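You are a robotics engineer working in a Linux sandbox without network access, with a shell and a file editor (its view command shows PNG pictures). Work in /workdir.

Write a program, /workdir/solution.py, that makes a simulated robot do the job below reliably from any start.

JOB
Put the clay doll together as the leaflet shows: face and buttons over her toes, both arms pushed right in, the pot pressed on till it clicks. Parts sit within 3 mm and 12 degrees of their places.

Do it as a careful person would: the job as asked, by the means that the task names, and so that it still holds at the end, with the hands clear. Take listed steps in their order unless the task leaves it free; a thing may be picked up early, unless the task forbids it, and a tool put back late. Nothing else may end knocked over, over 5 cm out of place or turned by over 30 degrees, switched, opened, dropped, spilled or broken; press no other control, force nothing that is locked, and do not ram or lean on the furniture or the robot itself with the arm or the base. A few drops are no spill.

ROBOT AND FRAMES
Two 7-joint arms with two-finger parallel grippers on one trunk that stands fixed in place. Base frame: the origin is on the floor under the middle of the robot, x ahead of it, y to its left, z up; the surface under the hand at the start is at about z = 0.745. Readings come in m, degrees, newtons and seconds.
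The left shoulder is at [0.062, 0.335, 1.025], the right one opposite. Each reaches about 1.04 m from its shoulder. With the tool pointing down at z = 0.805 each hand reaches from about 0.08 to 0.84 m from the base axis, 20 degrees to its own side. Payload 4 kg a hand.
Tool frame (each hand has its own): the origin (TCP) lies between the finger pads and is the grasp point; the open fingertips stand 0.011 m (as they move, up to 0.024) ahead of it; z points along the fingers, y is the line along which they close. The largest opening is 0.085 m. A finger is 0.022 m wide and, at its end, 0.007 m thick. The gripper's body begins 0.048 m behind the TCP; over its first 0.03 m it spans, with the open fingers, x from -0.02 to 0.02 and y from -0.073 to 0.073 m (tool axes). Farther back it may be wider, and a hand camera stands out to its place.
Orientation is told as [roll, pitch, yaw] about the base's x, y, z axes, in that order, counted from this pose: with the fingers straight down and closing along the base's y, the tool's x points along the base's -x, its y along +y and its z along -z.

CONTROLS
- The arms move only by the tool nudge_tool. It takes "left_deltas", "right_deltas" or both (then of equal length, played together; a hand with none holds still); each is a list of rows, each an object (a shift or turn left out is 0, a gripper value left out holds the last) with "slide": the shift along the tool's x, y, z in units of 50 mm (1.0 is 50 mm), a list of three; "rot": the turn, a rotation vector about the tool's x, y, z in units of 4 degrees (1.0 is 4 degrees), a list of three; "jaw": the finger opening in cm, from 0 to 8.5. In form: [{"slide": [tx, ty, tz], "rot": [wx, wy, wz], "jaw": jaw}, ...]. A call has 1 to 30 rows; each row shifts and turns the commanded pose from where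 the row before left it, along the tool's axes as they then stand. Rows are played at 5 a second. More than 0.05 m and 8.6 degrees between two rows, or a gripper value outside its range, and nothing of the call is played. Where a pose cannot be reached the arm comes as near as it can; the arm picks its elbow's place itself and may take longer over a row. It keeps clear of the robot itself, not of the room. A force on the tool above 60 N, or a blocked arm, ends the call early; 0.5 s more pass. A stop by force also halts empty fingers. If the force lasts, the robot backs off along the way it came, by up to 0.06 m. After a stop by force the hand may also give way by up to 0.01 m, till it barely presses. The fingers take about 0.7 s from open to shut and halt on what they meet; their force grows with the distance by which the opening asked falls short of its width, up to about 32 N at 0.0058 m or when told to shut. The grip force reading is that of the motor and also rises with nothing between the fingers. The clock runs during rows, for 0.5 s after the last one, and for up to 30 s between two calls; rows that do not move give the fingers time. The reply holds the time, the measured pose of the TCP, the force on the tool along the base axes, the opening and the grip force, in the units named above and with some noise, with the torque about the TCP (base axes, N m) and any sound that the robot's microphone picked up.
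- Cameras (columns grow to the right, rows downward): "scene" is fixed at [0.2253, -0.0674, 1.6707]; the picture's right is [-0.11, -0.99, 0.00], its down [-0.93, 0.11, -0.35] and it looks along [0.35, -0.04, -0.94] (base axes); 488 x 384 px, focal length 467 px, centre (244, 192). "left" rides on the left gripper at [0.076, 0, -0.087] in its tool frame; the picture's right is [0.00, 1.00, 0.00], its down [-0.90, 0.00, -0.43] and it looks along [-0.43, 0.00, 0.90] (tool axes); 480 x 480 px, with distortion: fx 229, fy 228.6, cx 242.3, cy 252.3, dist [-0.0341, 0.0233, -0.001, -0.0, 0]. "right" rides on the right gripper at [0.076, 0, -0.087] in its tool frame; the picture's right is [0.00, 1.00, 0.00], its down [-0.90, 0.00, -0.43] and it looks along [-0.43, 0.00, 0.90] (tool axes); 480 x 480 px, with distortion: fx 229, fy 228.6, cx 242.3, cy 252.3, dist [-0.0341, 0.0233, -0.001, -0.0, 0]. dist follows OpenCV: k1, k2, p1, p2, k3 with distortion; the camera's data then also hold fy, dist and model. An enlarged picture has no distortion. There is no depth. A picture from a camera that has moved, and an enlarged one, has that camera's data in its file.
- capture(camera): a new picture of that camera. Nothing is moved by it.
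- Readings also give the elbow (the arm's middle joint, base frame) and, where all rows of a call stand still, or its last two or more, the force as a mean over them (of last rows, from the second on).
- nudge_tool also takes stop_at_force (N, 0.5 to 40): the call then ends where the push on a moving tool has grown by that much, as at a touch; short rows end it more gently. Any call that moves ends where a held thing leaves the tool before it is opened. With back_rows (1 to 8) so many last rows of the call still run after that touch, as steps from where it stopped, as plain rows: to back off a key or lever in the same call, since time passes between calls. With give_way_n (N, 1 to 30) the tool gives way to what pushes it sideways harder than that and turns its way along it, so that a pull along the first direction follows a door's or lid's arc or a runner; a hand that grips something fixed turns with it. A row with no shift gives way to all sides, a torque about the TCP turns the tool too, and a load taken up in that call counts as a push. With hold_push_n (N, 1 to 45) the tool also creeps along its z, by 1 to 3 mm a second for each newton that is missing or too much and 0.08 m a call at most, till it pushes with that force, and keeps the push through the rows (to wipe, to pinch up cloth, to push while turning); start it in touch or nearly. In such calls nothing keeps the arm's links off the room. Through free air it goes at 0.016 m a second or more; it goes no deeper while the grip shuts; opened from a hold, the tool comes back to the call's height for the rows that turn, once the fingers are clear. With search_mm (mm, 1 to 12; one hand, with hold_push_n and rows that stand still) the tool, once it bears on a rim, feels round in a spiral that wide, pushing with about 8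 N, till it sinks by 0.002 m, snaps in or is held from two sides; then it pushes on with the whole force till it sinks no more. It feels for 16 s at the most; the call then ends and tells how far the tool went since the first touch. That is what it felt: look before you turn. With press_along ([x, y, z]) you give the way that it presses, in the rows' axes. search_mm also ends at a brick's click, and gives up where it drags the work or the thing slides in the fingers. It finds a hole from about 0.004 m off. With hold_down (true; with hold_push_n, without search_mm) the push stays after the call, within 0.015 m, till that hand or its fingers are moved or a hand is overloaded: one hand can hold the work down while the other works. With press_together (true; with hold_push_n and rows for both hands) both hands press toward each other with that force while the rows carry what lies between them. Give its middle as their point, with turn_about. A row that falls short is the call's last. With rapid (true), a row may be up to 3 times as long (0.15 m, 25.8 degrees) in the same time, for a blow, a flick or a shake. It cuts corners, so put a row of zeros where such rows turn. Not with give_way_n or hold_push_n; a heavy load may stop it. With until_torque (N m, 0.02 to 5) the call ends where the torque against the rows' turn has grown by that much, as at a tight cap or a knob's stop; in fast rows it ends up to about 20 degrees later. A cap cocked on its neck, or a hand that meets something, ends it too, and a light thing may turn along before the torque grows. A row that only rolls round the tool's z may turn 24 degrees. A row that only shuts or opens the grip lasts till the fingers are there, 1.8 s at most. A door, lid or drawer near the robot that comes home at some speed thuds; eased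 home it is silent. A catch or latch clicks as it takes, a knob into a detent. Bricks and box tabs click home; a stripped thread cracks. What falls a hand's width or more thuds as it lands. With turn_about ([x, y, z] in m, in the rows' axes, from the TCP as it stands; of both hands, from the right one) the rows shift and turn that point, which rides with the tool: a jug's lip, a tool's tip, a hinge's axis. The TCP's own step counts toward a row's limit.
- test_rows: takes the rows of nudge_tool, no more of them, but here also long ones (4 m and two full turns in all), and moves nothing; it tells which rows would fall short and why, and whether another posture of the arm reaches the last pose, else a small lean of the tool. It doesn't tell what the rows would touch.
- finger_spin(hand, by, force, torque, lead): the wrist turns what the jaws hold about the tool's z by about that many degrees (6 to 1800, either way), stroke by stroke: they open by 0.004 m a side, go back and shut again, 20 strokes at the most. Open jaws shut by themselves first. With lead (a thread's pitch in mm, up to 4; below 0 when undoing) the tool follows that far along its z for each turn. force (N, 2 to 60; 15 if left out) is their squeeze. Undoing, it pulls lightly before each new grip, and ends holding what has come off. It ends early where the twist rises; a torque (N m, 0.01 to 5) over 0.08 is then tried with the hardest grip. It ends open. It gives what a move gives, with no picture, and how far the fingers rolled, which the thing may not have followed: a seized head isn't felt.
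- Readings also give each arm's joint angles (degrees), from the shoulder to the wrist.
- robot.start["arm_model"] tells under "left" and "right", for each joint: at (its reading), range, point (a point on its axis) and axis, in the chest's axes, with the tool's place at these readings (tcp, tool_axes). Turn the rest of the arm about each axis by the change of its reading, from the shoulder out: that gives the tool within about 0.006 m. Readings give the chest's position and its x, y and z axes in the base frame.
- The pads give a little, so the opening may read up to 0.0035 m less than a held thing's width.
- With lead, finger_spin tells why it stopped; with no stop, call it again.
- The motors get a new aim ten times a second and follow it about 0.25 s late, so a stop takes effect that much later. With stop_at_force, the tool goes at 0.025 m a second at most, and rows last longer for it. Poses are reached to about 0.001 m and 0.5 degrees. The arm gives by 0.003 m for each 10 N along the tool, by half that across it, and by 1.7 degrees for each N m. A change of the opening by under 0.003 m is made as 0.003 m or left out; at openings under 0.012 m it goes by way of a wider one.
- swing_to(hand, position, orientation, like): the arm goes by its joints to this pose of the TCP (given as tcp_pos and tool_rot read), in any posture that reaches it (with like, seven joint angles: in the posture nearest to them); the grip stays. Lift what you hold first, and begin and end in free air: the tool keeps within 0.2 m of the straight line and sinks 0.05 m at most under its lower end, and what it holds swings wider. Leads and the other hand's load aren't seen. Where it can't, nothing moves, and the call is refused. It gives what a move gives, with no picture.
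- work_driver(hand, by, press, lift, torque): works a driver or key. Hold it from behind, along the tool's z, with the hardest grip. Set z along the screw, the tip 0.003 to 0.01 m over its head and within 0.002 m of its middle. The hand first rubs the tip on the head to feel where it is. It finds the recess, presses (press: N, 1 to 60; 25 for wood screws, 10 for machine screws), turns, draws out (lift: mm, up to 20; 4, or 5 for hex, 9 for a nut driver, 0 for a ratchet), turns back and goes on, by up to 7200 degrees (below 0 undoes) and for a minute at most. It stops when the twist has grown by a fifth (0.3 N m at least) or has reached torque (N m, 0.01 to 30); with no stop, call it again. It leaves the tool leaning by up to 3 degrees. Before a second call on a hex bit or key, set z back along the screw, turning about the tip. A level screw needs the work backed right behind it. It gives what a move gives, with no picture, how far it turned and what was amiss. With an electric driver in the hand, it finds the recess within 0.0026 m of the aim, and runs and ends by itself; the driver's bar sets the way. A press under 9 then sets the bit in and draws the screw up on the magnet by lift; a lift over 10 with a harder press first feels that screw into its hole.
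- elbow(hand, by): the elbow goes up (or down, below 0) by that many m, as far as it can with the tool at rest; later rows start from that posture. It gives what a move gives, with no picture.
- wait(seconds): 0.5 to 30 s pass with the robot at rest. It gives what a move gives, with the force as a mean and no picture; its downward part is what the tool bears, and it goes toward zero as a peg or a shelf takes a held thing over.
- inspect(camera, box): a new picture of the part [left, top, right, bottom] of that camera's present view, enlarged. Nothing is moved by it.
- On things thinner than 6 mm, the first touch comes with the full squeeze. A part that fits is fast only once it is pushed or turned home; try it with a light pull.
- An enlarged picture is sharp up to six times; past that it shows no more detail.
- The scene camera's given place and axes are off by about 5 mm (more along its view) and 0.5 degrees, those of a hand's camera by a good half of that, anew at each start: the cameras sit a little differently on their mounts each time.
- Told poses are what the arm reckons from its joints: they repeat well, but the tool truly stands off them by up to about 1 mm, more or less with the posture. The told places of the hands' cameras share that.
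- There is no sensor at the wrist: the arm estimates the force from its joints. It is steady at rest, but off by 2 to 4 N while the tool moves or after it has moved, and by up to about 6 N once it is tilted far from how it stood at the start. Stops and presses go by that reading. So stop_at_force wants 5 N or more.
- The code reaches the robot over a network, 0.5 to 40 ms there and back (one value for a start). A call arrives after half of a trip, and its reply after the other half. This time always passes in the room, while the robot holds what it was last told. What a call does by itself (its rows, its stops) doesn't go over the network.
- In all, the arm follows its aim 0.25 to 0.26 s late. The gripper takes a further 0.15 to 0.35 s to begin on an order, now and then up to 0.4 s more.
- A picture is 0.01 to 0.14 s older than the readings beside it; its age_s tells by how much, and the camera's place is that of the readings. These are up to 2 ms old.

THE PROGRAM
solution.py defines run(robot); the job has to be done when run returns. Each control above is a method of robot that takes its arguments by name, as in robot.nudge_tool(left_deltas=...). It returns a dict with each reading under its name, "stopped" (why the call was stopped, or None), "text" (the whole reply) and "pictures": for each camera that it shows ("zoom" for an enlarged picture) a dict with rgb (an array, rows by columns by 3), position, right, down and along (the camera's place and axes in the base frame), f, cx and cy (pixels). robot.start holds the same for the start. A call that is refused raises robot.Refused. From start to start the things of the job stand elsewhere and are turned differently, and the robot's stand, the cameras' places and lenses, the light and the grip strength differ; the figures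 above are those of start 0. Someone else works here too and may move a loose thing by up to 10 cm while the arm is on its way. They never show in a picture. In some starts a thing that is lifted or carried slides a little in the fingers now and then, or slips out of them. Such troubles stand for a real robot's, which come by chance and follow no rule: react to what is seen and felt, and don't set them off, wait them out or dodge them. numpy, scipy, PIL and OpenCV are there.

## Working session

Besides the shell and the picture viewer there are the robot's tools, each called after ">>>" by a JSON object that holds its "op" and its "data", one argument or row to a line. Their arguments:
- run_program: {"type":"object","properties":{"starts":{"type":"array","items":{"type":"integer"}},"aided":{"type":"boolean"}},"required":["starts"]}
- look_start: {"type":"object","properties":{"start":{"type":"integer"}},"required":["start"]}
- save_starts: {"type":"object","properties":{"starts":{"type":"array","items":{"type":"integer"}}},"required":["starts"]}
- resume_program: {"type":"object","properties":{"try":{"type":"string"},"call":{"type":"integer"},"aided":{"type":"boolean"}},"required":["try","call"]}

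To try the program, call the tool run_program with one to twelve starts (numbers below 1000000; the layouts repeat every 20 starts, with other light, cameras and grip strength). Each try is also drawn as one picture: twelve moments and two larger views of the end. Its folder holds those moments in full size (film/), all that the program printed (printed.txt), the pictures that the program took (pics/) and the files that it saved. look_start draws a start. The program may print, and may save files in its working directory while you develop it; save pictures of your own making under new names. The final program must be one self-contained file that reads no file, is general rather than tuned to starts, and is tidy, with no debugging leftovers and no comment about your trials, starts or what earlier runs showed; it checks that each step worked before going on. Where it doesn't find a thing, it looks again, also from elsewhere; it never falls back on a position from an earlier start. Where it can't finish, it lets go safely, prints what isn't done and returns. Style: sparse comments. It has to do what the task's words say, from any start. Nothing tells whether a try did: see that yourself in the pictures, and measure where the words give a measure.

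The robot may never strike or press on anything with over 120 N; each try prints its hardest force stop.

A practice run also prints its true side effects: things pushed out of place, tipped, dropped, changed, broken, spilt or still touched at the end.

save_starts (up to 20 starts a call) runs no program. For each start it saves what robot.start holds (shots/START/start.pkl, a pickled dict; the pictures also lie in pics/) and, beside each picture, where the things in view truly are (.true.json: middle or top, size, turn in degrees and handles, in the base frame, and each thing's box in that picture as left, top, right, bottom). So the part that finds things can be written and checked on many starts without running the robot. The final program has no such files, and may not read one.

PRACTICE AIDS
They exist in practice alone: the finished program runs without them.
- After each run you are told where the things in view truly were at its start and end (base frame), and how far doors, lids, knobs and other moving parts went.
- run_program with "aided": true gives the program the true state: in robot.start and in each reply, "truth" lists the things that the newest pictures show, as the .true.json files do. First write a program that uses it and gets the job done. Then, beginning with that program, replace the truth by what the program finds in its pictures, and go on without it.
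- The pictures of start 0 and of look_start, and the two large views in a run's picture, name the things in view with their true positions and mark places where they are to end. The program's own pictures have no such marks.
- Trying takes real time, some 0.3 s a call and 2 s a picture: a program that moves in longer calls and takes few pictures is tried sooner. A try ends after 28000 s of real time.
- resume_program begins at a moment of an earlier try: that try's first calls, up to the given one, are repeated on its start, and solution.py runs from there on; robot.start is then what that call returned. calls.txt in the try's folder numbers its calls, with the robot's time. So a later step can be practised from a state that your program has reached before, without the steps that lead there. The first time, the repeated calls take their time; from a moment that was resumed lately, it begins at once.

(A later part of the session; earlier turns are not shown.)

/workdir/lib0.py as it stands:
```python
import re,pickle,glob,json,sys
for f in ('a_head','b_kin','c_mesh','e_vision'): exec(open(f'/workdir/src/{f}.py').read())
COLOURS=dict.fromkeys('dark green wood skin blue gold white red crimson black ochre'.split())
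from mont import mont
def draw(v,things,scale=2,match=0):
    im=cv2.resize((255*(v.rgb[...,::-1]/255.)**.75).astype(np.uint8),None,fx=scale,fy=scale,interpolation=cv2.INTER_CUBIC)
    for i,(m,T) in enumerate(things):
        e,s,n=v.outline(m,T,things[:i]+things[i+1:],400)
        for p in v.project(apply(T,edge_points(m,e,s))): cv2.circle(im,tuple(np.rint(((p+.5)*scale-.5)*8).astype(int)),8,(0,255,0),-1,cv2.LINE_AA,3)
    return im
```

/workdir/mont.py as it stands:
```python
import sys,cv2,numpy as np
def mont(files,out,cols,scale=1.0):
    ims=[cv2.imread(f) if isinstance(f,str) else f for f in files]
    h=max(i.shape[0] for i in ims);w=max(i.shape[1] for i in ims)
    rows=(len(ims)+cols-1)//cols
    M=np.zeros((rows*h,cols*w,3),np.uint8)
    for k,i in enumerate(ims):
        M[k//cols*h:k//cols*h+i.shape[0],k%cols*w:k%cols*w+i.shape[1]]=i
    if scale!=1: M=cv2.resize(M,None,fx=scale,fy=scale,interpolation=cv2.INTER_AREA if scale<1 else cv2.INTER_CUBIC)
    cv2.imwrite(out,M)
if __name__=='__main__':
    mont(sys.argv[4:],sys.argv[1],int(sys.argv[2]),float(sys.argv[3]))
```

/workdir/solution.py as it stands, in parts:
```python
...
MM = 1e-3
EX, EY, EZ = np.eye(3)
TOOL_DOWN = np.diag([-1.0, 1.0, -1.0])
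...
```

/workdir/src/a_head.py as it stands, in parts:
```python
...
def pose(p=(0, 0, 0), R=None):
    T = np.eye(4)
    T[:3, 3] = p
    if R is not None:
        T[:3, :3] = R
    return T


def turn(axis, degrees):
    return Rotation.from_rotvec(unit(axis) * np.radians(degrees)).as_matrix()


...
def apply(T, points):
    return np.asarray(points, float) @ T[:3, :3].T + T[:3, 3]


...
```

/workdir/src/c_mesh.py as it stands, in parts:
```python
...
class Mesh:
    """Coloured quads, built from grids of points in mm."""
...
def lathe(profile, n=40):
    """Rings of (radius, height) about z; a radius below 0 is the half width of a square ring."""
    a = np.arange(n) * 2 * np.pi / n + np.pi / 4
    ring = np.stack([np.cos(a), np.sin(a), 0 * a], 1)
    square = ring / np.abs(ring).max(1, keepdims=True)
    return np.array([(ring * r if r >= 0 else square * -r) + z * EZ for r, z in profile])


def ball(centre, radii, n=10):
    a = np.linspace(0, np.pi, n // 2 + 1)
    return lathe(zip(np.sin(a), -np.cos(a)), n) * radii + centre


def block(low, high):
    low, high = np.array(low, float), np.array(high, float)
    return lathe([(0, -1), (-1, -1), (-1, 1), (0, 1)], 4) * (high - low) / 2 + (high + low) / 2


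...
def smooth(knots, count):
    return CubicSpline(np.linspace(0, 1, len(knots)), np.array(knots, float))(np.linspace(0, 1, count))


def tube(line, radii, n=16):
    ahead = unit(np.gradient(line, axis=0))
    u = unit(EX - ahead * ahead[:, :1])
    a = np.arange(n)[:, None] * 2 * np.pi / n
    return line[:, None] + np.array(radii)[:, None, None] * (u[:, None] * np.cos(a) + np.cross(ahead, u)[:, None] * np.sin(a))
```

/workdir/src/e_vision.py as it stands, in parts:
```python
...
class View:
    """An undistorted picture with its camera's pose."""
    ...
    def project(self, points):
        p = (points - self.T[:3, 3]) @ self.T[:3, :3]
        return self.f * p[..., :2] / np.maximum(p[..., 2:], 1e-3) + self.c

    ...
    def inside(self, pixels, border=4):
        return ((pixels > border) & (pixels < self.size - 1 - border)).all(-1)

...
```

View /tmp/a.png

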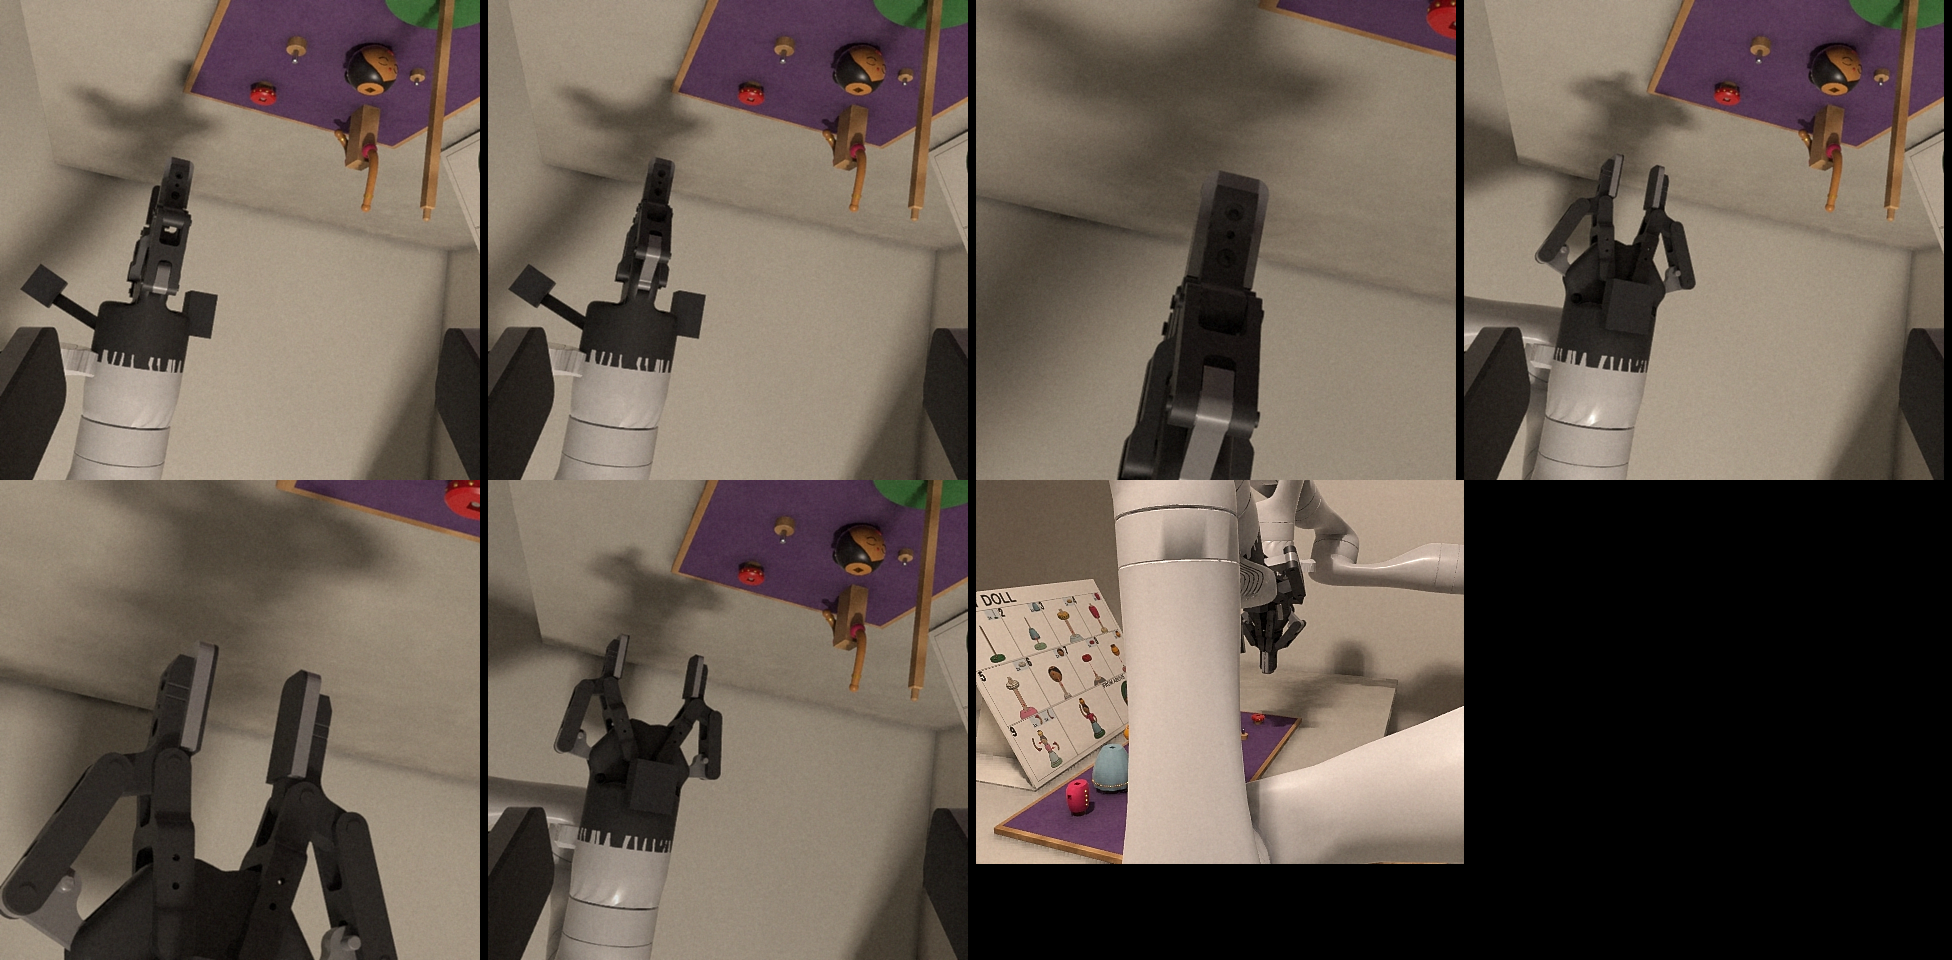

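```bash
cd /workdir && export OMP_NUM_THREADS=1 OPENBLAS_NUM_THREADS=1
cat > src/d_shapes.py <<'E'

# Sizes are in mm. A part's origin is the middle of its underside (an arm's: the root of its peg); she faces -x.
HOLE = 3.3
SOCKET = np.array([0, 16.5, 21.75])
ROD_SHOULDER, ROD_TIP, PEG = 153 * MM, 160 * MM, 10 * MM


def make_plinth():
    disc = lathe([(0, 0), (38, 0), (40, 1.5), (40, 11.1), (38.1, 14), (0, 14)], 48)
    rod = lathe([(-3, 14), (-3, 152.2), (-2.15, 153), (2.15, 153), (2.15, 159), (1.1, 160), (0, 160)], 16)
    toes = [(ball((-33.7, y, 15.6), (4.8, 4.6, 4.3), 16), "skin") for y in (-7, 7)]
    return Mesh((disc, "green"), (rod, "wood"), *toes)


def make_skirt():
    wall = smooth([(28.2, 0), (28.1, 10), (26.7, 20), (23.7, 30), (19.5, 40), (13.6, 50)], 13)
    grid = lathe([(-HOLE, 50), (-HOLE, 0), *wall, (-HOLE, 50)], 72)
    pleats = np.cos(12 * np.arctan2(grid[2, :, 1], grid[2, :, 0])) * smooth([0.8, 0.3, 0], 13)[:, None]
    grid[2:-1, :, :2] *= 1 + (pleats / wall[:, :1])[..., None]
    return Mesh((grid, ["dark"] + ["blue"] * 14))


def make_ring(radius, height, colour, trim):
    wall = [(radius - 1.5, 0), (radius, 1.5), (radius, height - 1.5), (radius - 1.5, height)]
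    return Mesh((lathe([(-HOLE, height), (-HOLE, 0), *wall, (-HOLE, height)]), ["dark"] + [colour] * 5), *trim)


def make_bodice():
    wall = [*smooth([(13.75, 0), (15.55, 9), (16.6, 18), (16.85, 24.9)], 8), (13.05, 32)]
    grid = lathe([(-HOLE, 32), (-HOLE, 0), *wall, (-HOLE, 32)])
    grid[2:-1, :, 0] *= 0.77
    socket = lathe([(-2.83, SOCKET[1]), (0, SOCKET[1] + 1)], 4)
    sockets = [(socket @ turn(EX, a).T + SOCKET[2] * EZ, "dark") for a in (-90, 90)]
    buttons = [(ball((-x, 0, 6 + 6 * k), 1.6), "gold") for k, x in enumerate((11.6, 12.05, 12, 11.65))]
    return Mesh((grid, ["dark"] + ["crimson"] * 10), *sockets, *buttons)


def make_head():
    flat = np.arccos(17 / 19.25)
    a = np.linspace(np.pi - flat, flat, 15)
    skull = lathe([(-HOLE, 34), (-HOLE, 0), *zip(19.05 * np.sin(a), 17 + 19.25 * np.cos(a)), (-HOLE, 34)])
    ring = lathe([(1, 0)], 48)[0]
    hairline = np.interp(np.degrees(np.arccos(-ring[:, 0])), [0, 30, 60, 82.5, 105, 180], [42, 57, 79, 116, 119, 135])
    a = np.radians(np.linspace(hairline, 30.3, 12))[..., None]
    hair = 19.8 * np.sin(a) * ring + (16.7 + 19.1 * np.cos(a)) * EZ
    pearls = [(ball([19.1, 0, 14] + 8.2 * turn(EX, 22.5 * k) @ EY, 1.4, 8), "white") for k in range(16)]
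    return Mesh((skull, ["dark"] + ["skin"] * 16), (hair, "black"), (ball((21.5, 0, 14), 7.35, 20), "black"), *pearls)


def make_pot():
    belly = smooth([(7.9, 0), (13.4, 5), (14.85, 11), (13.15, 17), (8.85, 21.35)], 11)
    profile = [(0, 8), (2.4, 8), (2.4, 0), *belly, (10.65, 25), (8.35, 25), (0, 25)]
    return Mesh((lathe(profile), ["dark"] * 2 + ["ochre"] * 13 + ["skin"]))


def make_arm(side, knots):
    line = smooth(knots, 14)
    along = turn(EX, -90 * side).T
    sleeve = lathe([(0, 0), (4.85, 0), (6.35, 2.5), (6.87, 6), (6.2, 9), (4.15, 12), (0, 13.4)], 24) @ along
    peg = lathe([(0, -10), (-1.9, -10), (-2.5, -9), (-2.5, 0)], 4) @ along
    return Mesh((sleeve, "crimson"), (peg, "wood"), (tube(line, np.linspace(4.4, 3.7, 14)), "skin"),
                (ball(line[-1], 4.4, 16), "skin"))


def make_finger():
    """Origin: the middle of the pad's end; y points out of the grip."""
    a = np.radians(np.linspace(0, 90, 5))
    side = np.vstack([[10.9, 0, -37.3], np.stack([6.2 + 4.7 * np.cos(a), 0 * a, 4.7 * (np.sin(a) - 1)], 1)])
    rim = np.vstack([side * [-1, 1, 1], side[::-1]])
    middle = 0 * rim + rim.mean(0)
    return Mesh((np.array([middle, rim, rim + 6.6 * EY, middle + 6.6 * EY]), "black"))


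RAISED_LIMB = [(0, 7, 1.15), (0, 17.3, 16), (0, 16.95, 36), (0, 9.5, 57.2)]
LOWERED_LIMB = [(-1.65, -7, -2), (0.25, -13.45, -10), (-5, -15.35, -21), (-15.9, -11.3, -27.9)]


def fingertip(opening):
    """How far the fingers' ends stand ahead of the TCP."""
    return np.sqrt(0.0575 ** 2 - (opening / 2 - 0.0056) ** 2) - 0.0331


class Gripper:
    """The hand at one opening, as prisms with rounded corners in the tool's frame. The pads come first."""

    def __init__(self, opening):
        w, t = opening / MM / 2, fingertip(opening) / MM
        finger = [((-11, w + 6.6, t - 45), (11, w + 14, t - 4), 1, 0), ((-15, w - 1, -48), (15, w + 33, t - 37), 1, 0),
                  ((-20, w - 1, -48), (20, w + 14, t - 39), 1, 0)]
        pad = [((-11, w, t - 37.3), (11, w + 6.6, t), 1, 4.5)]
        body = [((-20, -74, -80), (20, 74, -47), 1, 0), ((-20, -64, -100), (20, 64, -80), 1, 0),
                ((-39, -39, -130), (39, 39, -95), 2, 39), ((-48, -48, -260), (48, 48, -130), 2, 48),
                ((-68, -68, -365), (68, 68, -260), 2, 68), ((-62, -22, -132), (-33, 22, -88), 1, 0),
                ((62, -17, -128), (108, 17, -82), 1, 12), ((30, -8, -135), (75, 8, -105), 1, 0),
                ((30, -48, -170), (75, 48, -138), 1, 0)]

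        def both(boxes):
            return boxes + [((a[0], -b[1], a[2]), (b[0], -a[1], b[2]), axis, r) for a, b, axis, r in boxes]

        low, high, axes, radii = zip(*both(pad), *both(finger), *body)
        low, high = np.array(low) * MM, np.array(high) * MM
        self.along, self.radii = np.eye(3)[list(axes)], np.array(radii) * MM
        self.middles, self.halves = (low + high) / 2, (high - low) / 2 - (1 - self.along) * self.radii[:, None]
        self.low, self.high = low.min(0), high.max(0)
        a = np.arange(16)[:, None] * np.pi / 8 + 0.01
        ends = np.linspace(-1, 1, 7)[:, None, None]
        skins = []
        for middle, half, along, radius in zip(self.middles, self.halves, self.along, self.radii):
            out = np.cos(a) * EX + np.sin(a) * np.cross(along, EX)
            skins.append((middle + half * np.clip(1.5 * out, -1, 1) + radius * out + ends * half * along).reshape(-1, 3))
        self.skins = np.array(skins)

    def distances(self, points):
        """From each point to each prism; 0 or less inside."""
        d = np.maximum(np.abs(points[:, None] - self.middles) - self.halves, 0)
        across = np.maximum(np.linalg.norm(d * (1 - self.along), axis=2) - self.radii, 0)
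        return np.hypot(across, (d * self.along).sum(2))
E
cat > /tmp/t.py <<'E'
exec(open('lib0.py').read());exec(open('src/d_shapes.py').read())
ims=[]
for n,w,p,r in ((23,.085,[0.4998, -0.1203, 0.8795],[0,0,0]),(27,.03,[0.4998, -0.1203, 0.8795],[0,0,0]),(28,.03,[0.4998, -0.1203, 0.8795],[0,0,0]),(31,.03,[0.4996, -0.1213, 0.8799],[0.1, 0.2, 80.3]),(32,.03,[0.4996, -0.1213, 0.8799],[0.1, 0.2, 80.3])):
    d=json.load(open(f'runs/004_start14/pics/{n:03d}_zoom.json'));d['rgb']=cv2.imread(f'runs/004_start14/pics/{n:03d}_zoom.png')[...,::-1]
    v=View(d);T=pose(p,Rotation.from_euler('xyz',r,degrees=True).as_matrix()@TOOL_DOWN)
    im=cv2.resize(v.rgb[...,::-1],None,fx=1.6,fy=1.6)
    for k,s in enumerate(Gripper(w).skins):
        h=cv2.convexHull((v.project(apply(T,s))*1.6).astype(np.int32));cv2.polylines(im,[h],True,(0,255,0) if k>1 else (0,0,255),1)
    ims.append(im)
mont(ims,'/tmp/a.png',3)
E
rm -f /tmp/a.png; PYTHONPATH=. python3 /tmp/t.py
```

```text
Traceback (most recent call last):
  File "/tmp/t.py", line 1, in <module>
    exec(open('lib0.py').read());exec(open('src/d_shapes.py').read())
    ~~~~^^^^^^^^^^^^^^^^^^^^^^^^
  File "<string>", line 2, in <module>
  File "<string>", line 2, in <module>
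ModuleNotFoundError: No module named 'cv2'
```

View /tmp/a.png

```text
The path /tmp/a.png does not exist. Please provide a valid path.
```

```bash
cd /workdir && echo $PYTHONPATH; cat > py <<'E'
#!/bin/bash
cd /workdir; export OMP_NUM_THREADS=1 OPENBLAS_NUM_THREADS=1 PYTHONPATH=$PYTHONPATH:/workdir; rm -f /tmp/a.png; exec python3 "$@"
E
chmod +x py; ./py /tmp/t.py
```

```text
(no output)
```

View /tmp/a.png

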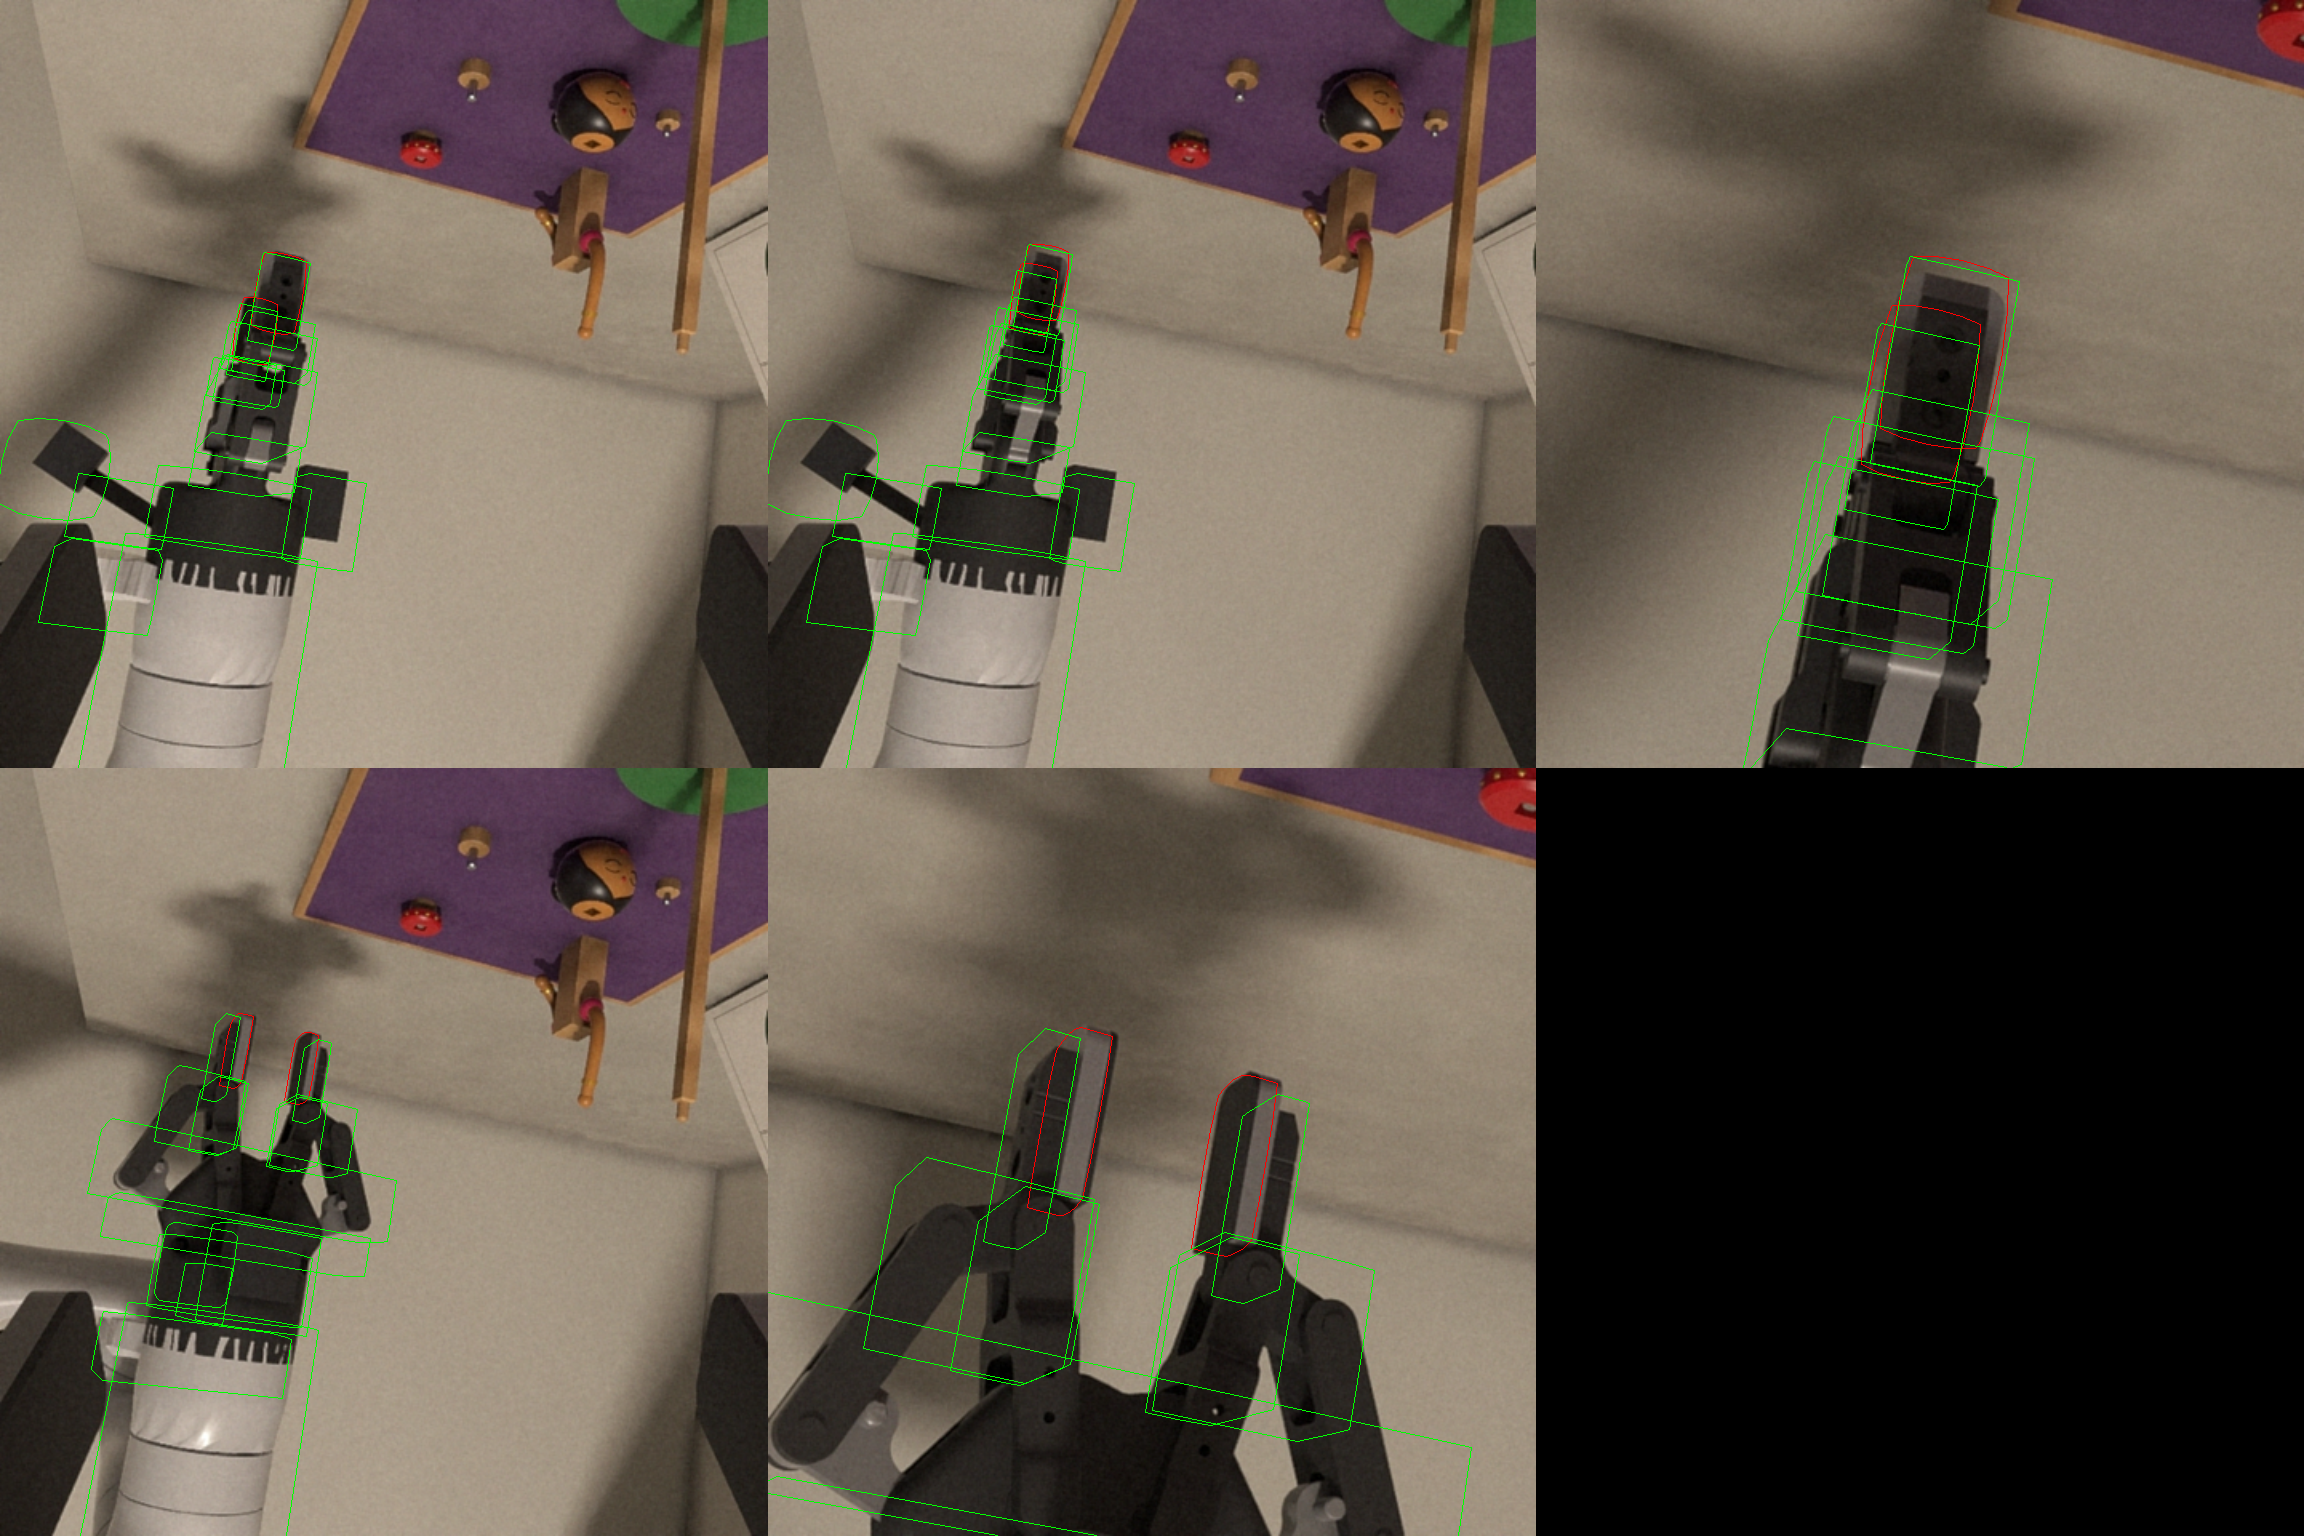

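```bash
cd /workdir && python3 - <<'E'
s=open('src/d_shapes.py').read()
a=s.index("        finger = [");b=s.index("        def both")
s=s[:a]+'''        pad = [((-11, w, t - 37.3), (11, w + 6.6, t), 1, 4.5)]
        finger = [((-8, w + 6.6, t - 45), (8, w + 13.5, t - 5), 1, 0), ((-15, w - 1, -48), (15, w + 35, t - 38), 1, 0),
                  ((-20, w / 2, -48), (20, w + 14, t - 42), 1, 0)]
        body = [((-20, -74, -80), (20, 74, -47), 1, 0), ((-20, -64, -100), (20, 64, -80), 1, 0),
                ((-39, -39, -135), (39, 39, -95), 2, 39), ((-48, -48, -260), (48, 48, -135), 2, 48),
                ((-68, -68, -365), (68, 68, -260), 2, 68), ((-54, -22, -122), (-28, 22, -81), 1, 0),
                ((62, -17, -120), (102, 17, -80), 1, 12), ((30, -8, -135), (75, 8, -105), 1, 0),
                ((30, -48, -170), (75, 48, -138), 1, 0)]

'''+s[b:]
a=s.index("def make_finger")
s=s[:a]+'''def make_board():
    rings = [(125, 270, -10), (125, 270, 0), (119, 264, 0), (0, 0, 0)]
    slab = np.array([[(x, y, z), (-x, y, z), (-x, -y, z), (x, -y, z)] for x, y, z in rings], float)
    seat = lathe([(8, 0), (8, 8), (2, 8), (2, 17), (0, 17)], 20)
    seats = [(seat + (*spot, 0), "wood") for spot in SEATS.values()]
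    return Mesh((slab, ["wood", "wood", "purple"]), (block((41, -213, 0), (59, -187, 57)), "wood"), *seats)


def make_leaflet():
    """Origin: the middle of its foot."""
    return Mesh((block((0, -210, 0), (3, 210, 297)) @ turn(EY, 28).T + 2 * EZ, "white"))


'''+s[a:]
s=s.replace('''ROD_SHOULDER,''','''SEATS = {"skirt": (50, 125), "bodice": (50, 205), "necklace": (-55, 125), "belt": (-55, 205),
         "head": (-55, -120), "pad": (-55, -205), "pot": (50, -120)}
ROD_SHOULDER,''',1)
open('src/d_shapes.py','w').write(s)
E
sed -i "s/crimson black ochre'/crimson black ochre purple'/; s/'c_mesh','e_vision'/'c_mesh','d_shapes','e_vision'/" lib0.py
cat > /tmp/t.py <<'E'
exec(open('lib0.py').read())
ims=[]
B=make_board();L=make_leaflet()
for s,c in ((14,'scene'),(0,'scene'),(3,'left'),(7,'right'),(9,'scene'),(16,'left')):
    st=pickle.load(open(f'shots/{s}/start.pkl','rb'));v=View(st['pictures'][c])
    tr={t['name']:t for k in('scene','left','right') for t in json.load(open(f'shots/{s}/pics/000_{k}.true.json'))['things']}
    o=tr['doll plinth']['centre'];l=tr['doll leaflet'];R=turn(EZ,l['yaw']+90)
    ims.append(draw(v,[(B,pose([o[0],o[1],.755])),(L,pose(np.array([*l['centre'][:2],.745])-R@EX*.0965,R))],1.6))
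mont(ims,'/tmp/a.png',3)
E
./py /tmp/t.py
```

```text
Traceback (most recent call last):
  File "/tmp/t.py", line 7, in <module>
    o=tr['doll plinth']['centre'];l=tr['doll leaflet'];R=turn(EZ,l['yaw']+90)
                                    ~~^^^^^^^^^^^^^^^^
KeyError: 'doll leaflet'
```

View /tmp/a.png

```text
The path /tmp/a.png does not exist. Please provide a valid path.
```

```bash
cd /workdir && cat >> lib0.py <<'E'
def truth(s): return {t['name']:t for k in('scene','left','right') for t in json.load(open(f'/workdir/shots/{s%20}/pics/000_{k}.true.json'))['things']}
E
cat > /tmp/t.py <<'E'
exec(open('lib0.py').read())
ims=[]
B=make_board();L=make_leaflet()
for s in range(20):
    st=pickle.load(open(f'shots/{s}/start.pkl','rb'));v=View(st['pictures']['scene'])
    tr=truth(s)
    o=tr['doll plinth']['centre'];th=[(B,pose([o[0],o[1],.755]))]
    if 'doll leaflet' in tr:
        l=tr['doll leaflet'];R=turn(EZ,l['yaw']+90);th+=[(L,pose(np.array([*l['centre'][:2],.745])-R@EX*.0965,R))]
    ims.append(draw(v,th,1))
    print(s,o,st['left_tcp_pos'],st['right_tcp_pos'],st['left_joint angles'],st['right_joint angles'],[n for n in tr if not n.startswith(('doll','head','raised','lowered'))])
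mont(ims,'/tmp/a.png',5,.9)
E
./py /tmp/t.py
```

```text
0 [0.578, -0.085, 0.835] [0.4524, 0.0839, 1.0586] [0.4612, -0.2877, 1.0189] [18.5, 22.8, -20.7, 77.1, 8.0, 81.5, 141.1] [-42.6, 39.6, -85.4, 93.0, 39.6, 84.7, 134.2] []
1 [0.578, -0.035, 0.835] [0.5146, 0.1735, 1.027] [0.474, -0.266, 1.0452] [-9.1, 32.1, -48.4, 77.3, 23.7, 80.9, 141.4] [-35.9, 32.8, -74.4, 86.7, 31.6, 84.3, 140.9] ['orange t-shirt']
2 [0.628, 0.015, 0.835] [0.428, 0.1667, 1.0852] [0.5124, -0.1784, 1.0269] [-0.5, 15.2, -32.4, 84.1, 8.1, 83.1, 148.1] [-8.6, 30.8, -45.7, 78.2, 21.8, 80.0, 143.3] []
3 [0.578, 0.015, 0.835] [0.5019, 0.2076, 1.0143] [0.4958, -0.224, 1.0284] [-10.9, 27.5, -41.2, 83.7, 18.3, 75.6, 148.4] [-24.6, 33.7, -65.2, 83.6, 30.6, 82.0, 138.9] ['orange t-shirt']
4 [0.528, -0.035, 0.835] [0.5034, 0.2045, 1.033] [0.403, -0.2199, 1.0998] [-11.0, 27.3, -42.5, 80.8, 18.4, 79.0, 148.1] [-39.4, 26.8, -87.4, 88.0, 26.6, 90.6, 132.5] ['orange t-shirt']
5 [0.628, -0.085, 0.835] [0.5075, 0.1927, 1.0243] [0.3963, -0.2334, 1.1073] [-11.7, 30.0, -47.4, 80.4, 22.0, 79.0, 144.3] [-41.9, 16.9, -75.9, 88.5, 16.4, 87.4, 145.9] ['orange t-shirt']
6 [0.528, -0.085, 0.835] [0.451, 0.0894, 1.0932] [0.4673, -0.2786, 1.0561] [17.5, 21.8, -21.8, 72.3, 7.9, 87.4, 141.7] [-39.9, 34.6, -81.0, 86.6, 34.1, 87.6, 139.2] []
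7 [0.478, -0.085, 0.835] [0.5238, 0.1446, 1.0007] [0.4586, -0.2919, 1.0754] [0.3, 32.7, -37.1, 77.0, 19.6, 76.6, 142.5] [-43.4, 33.2, -83.4, 85.4, 33.0, 90.2, 141.4] ['orange t-shirt']
8 [0.478, -0.035, 0.835] [0.4857, 0.2435, 1.0354] [0.4255, -0.1743, 1.0857] [-10.4, 21.0, -31.2, 85.9, 11.0, 76.2, 158.3] [-10.8, 16.7, -45.6, 84.8, 11.9, 83.5, 145.1] ['orange t-shirt']
9 [0.578, 0.015, 0.835] [0.4829, 0.249, 1.0798] [0.4924, -0.2312, 1.0576] [-9.3, 18.8, -28.6, 80.0, 8.9, 83.4, 160.9] [-26.2, 32.3, -67.3, 80.4, 29.7, 86.3, 140.4] ['orange t-shirt']
10 [0.628, -0.035, 0.835] [0.4133, 0.2012, 1.0974] [0.4818, -0.2519, 1.0375] [-32.9, 26.6, -81.9, 85.9, 26.3, 90.1, 132.0] [-32.1, 33.1, -71.2, 86.0, 31.3, 83.1, 140.2] []
11 [0.578, -0.035, 0.835] [0.4999, 0.2151, 1.0303] [0.4888, -0.2387, 1.044] [-6.8, 24.2, -32.4, 82.6, 13.1, 76.8, 153.7] [-27.2, 31.2, -65.0, 83.4, 28.2, 83.1, 142.1] ['orange t-shirt']
12 [0.578, -0.085, 0.835] [0.5109, 0.186, 1.0108] [0.4835, -0.2489, 1.0265] [-11.4, 31.9, -48.9, 81.1, 24.1, 77.7, 141.8] [-32.8, 37.4, -76.9, 87.0, 36.5, 84.4, 135.0] ['orange t-shirt']
13 [0.478, -0.035, 0.835] [0.5194, 0.1591, 1.0295] [0.4002, -0.2267, 1.1062] [-0.3, 29.8, -35.0, 75.3, 16.9, 80.0, 146.0] [-40.0, 18.3, -76.4, 87.9, 17.9, 87.6, 143.6] ['orange t-shirt']
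14 [0.628, 0.065, 0.835] [0.4547, 0.298, 1.0453] [0.5156, -0.172, 1.0424] [-42.7, 27.8, -72.2, 90.7, 26.7, 81.2, 148.3] [-7.9, 31.2, -46.9, 75.0, 22.4, 83.1, 142.6] []
15 [0.528, 0.015, 0.835] [0.4305, 0.1608, 1.0922] [0.5155, -0.1721, 1.0367] [-10.0, 18.8, -48.6, 81.9, 14.0, 85.5, 141.8] [-8.1, 31.5, -47.1, 75.8, 22.7, 82.2, 142.3] []
16 [0.478, -0.135, 0.835] [0.3739, 0.0427, 1.022] [0.5242, -0.3782, 1.0111] [36.6, 17.8, -7.8, 89.9, 2.5, 72.5, 135.3] [29.6, 30.7, 58.1, 85.0, -26.0, 78.8, -149.8] ['orange t-shirt']
17 [0.628, -0.035, 0.835] [0.5008, 0.2123, 1.0406] [0.5152, -0.1725, 1.0438] [-9.5, 25.3, -37.9, 80.7, 15.5, 79.3, 151.3] [-7.9, 31.1, -46.8, 74.8, 22.3, 83.3, 142.7] ['orange t-shirt']
18 [0.478, -0.085, 0.835] [0.4541, 0.0693, 1.0373] [0.5139, -0.3596, 1.0325] [23.0, 24.1, -16.0, 78.4, 6.6, 78.4, 141.0] [30.7, 26.3, 53.8, 84.6, -21.3, 79.7, -155.9] ['orange t-shirt']
19 [0.478, -0.035, 0.835] [0.423, 0.1801, 1.105] [0.4869, -0.2424, 1.0742] [-3.8, 13.6, -34.1, 82.6, 7.6, 86.1, 149.8] [-28.6, 30.9, -68.5, 79.3, 28.6, 88.4, 142.4] ['orange t-shirt']
```

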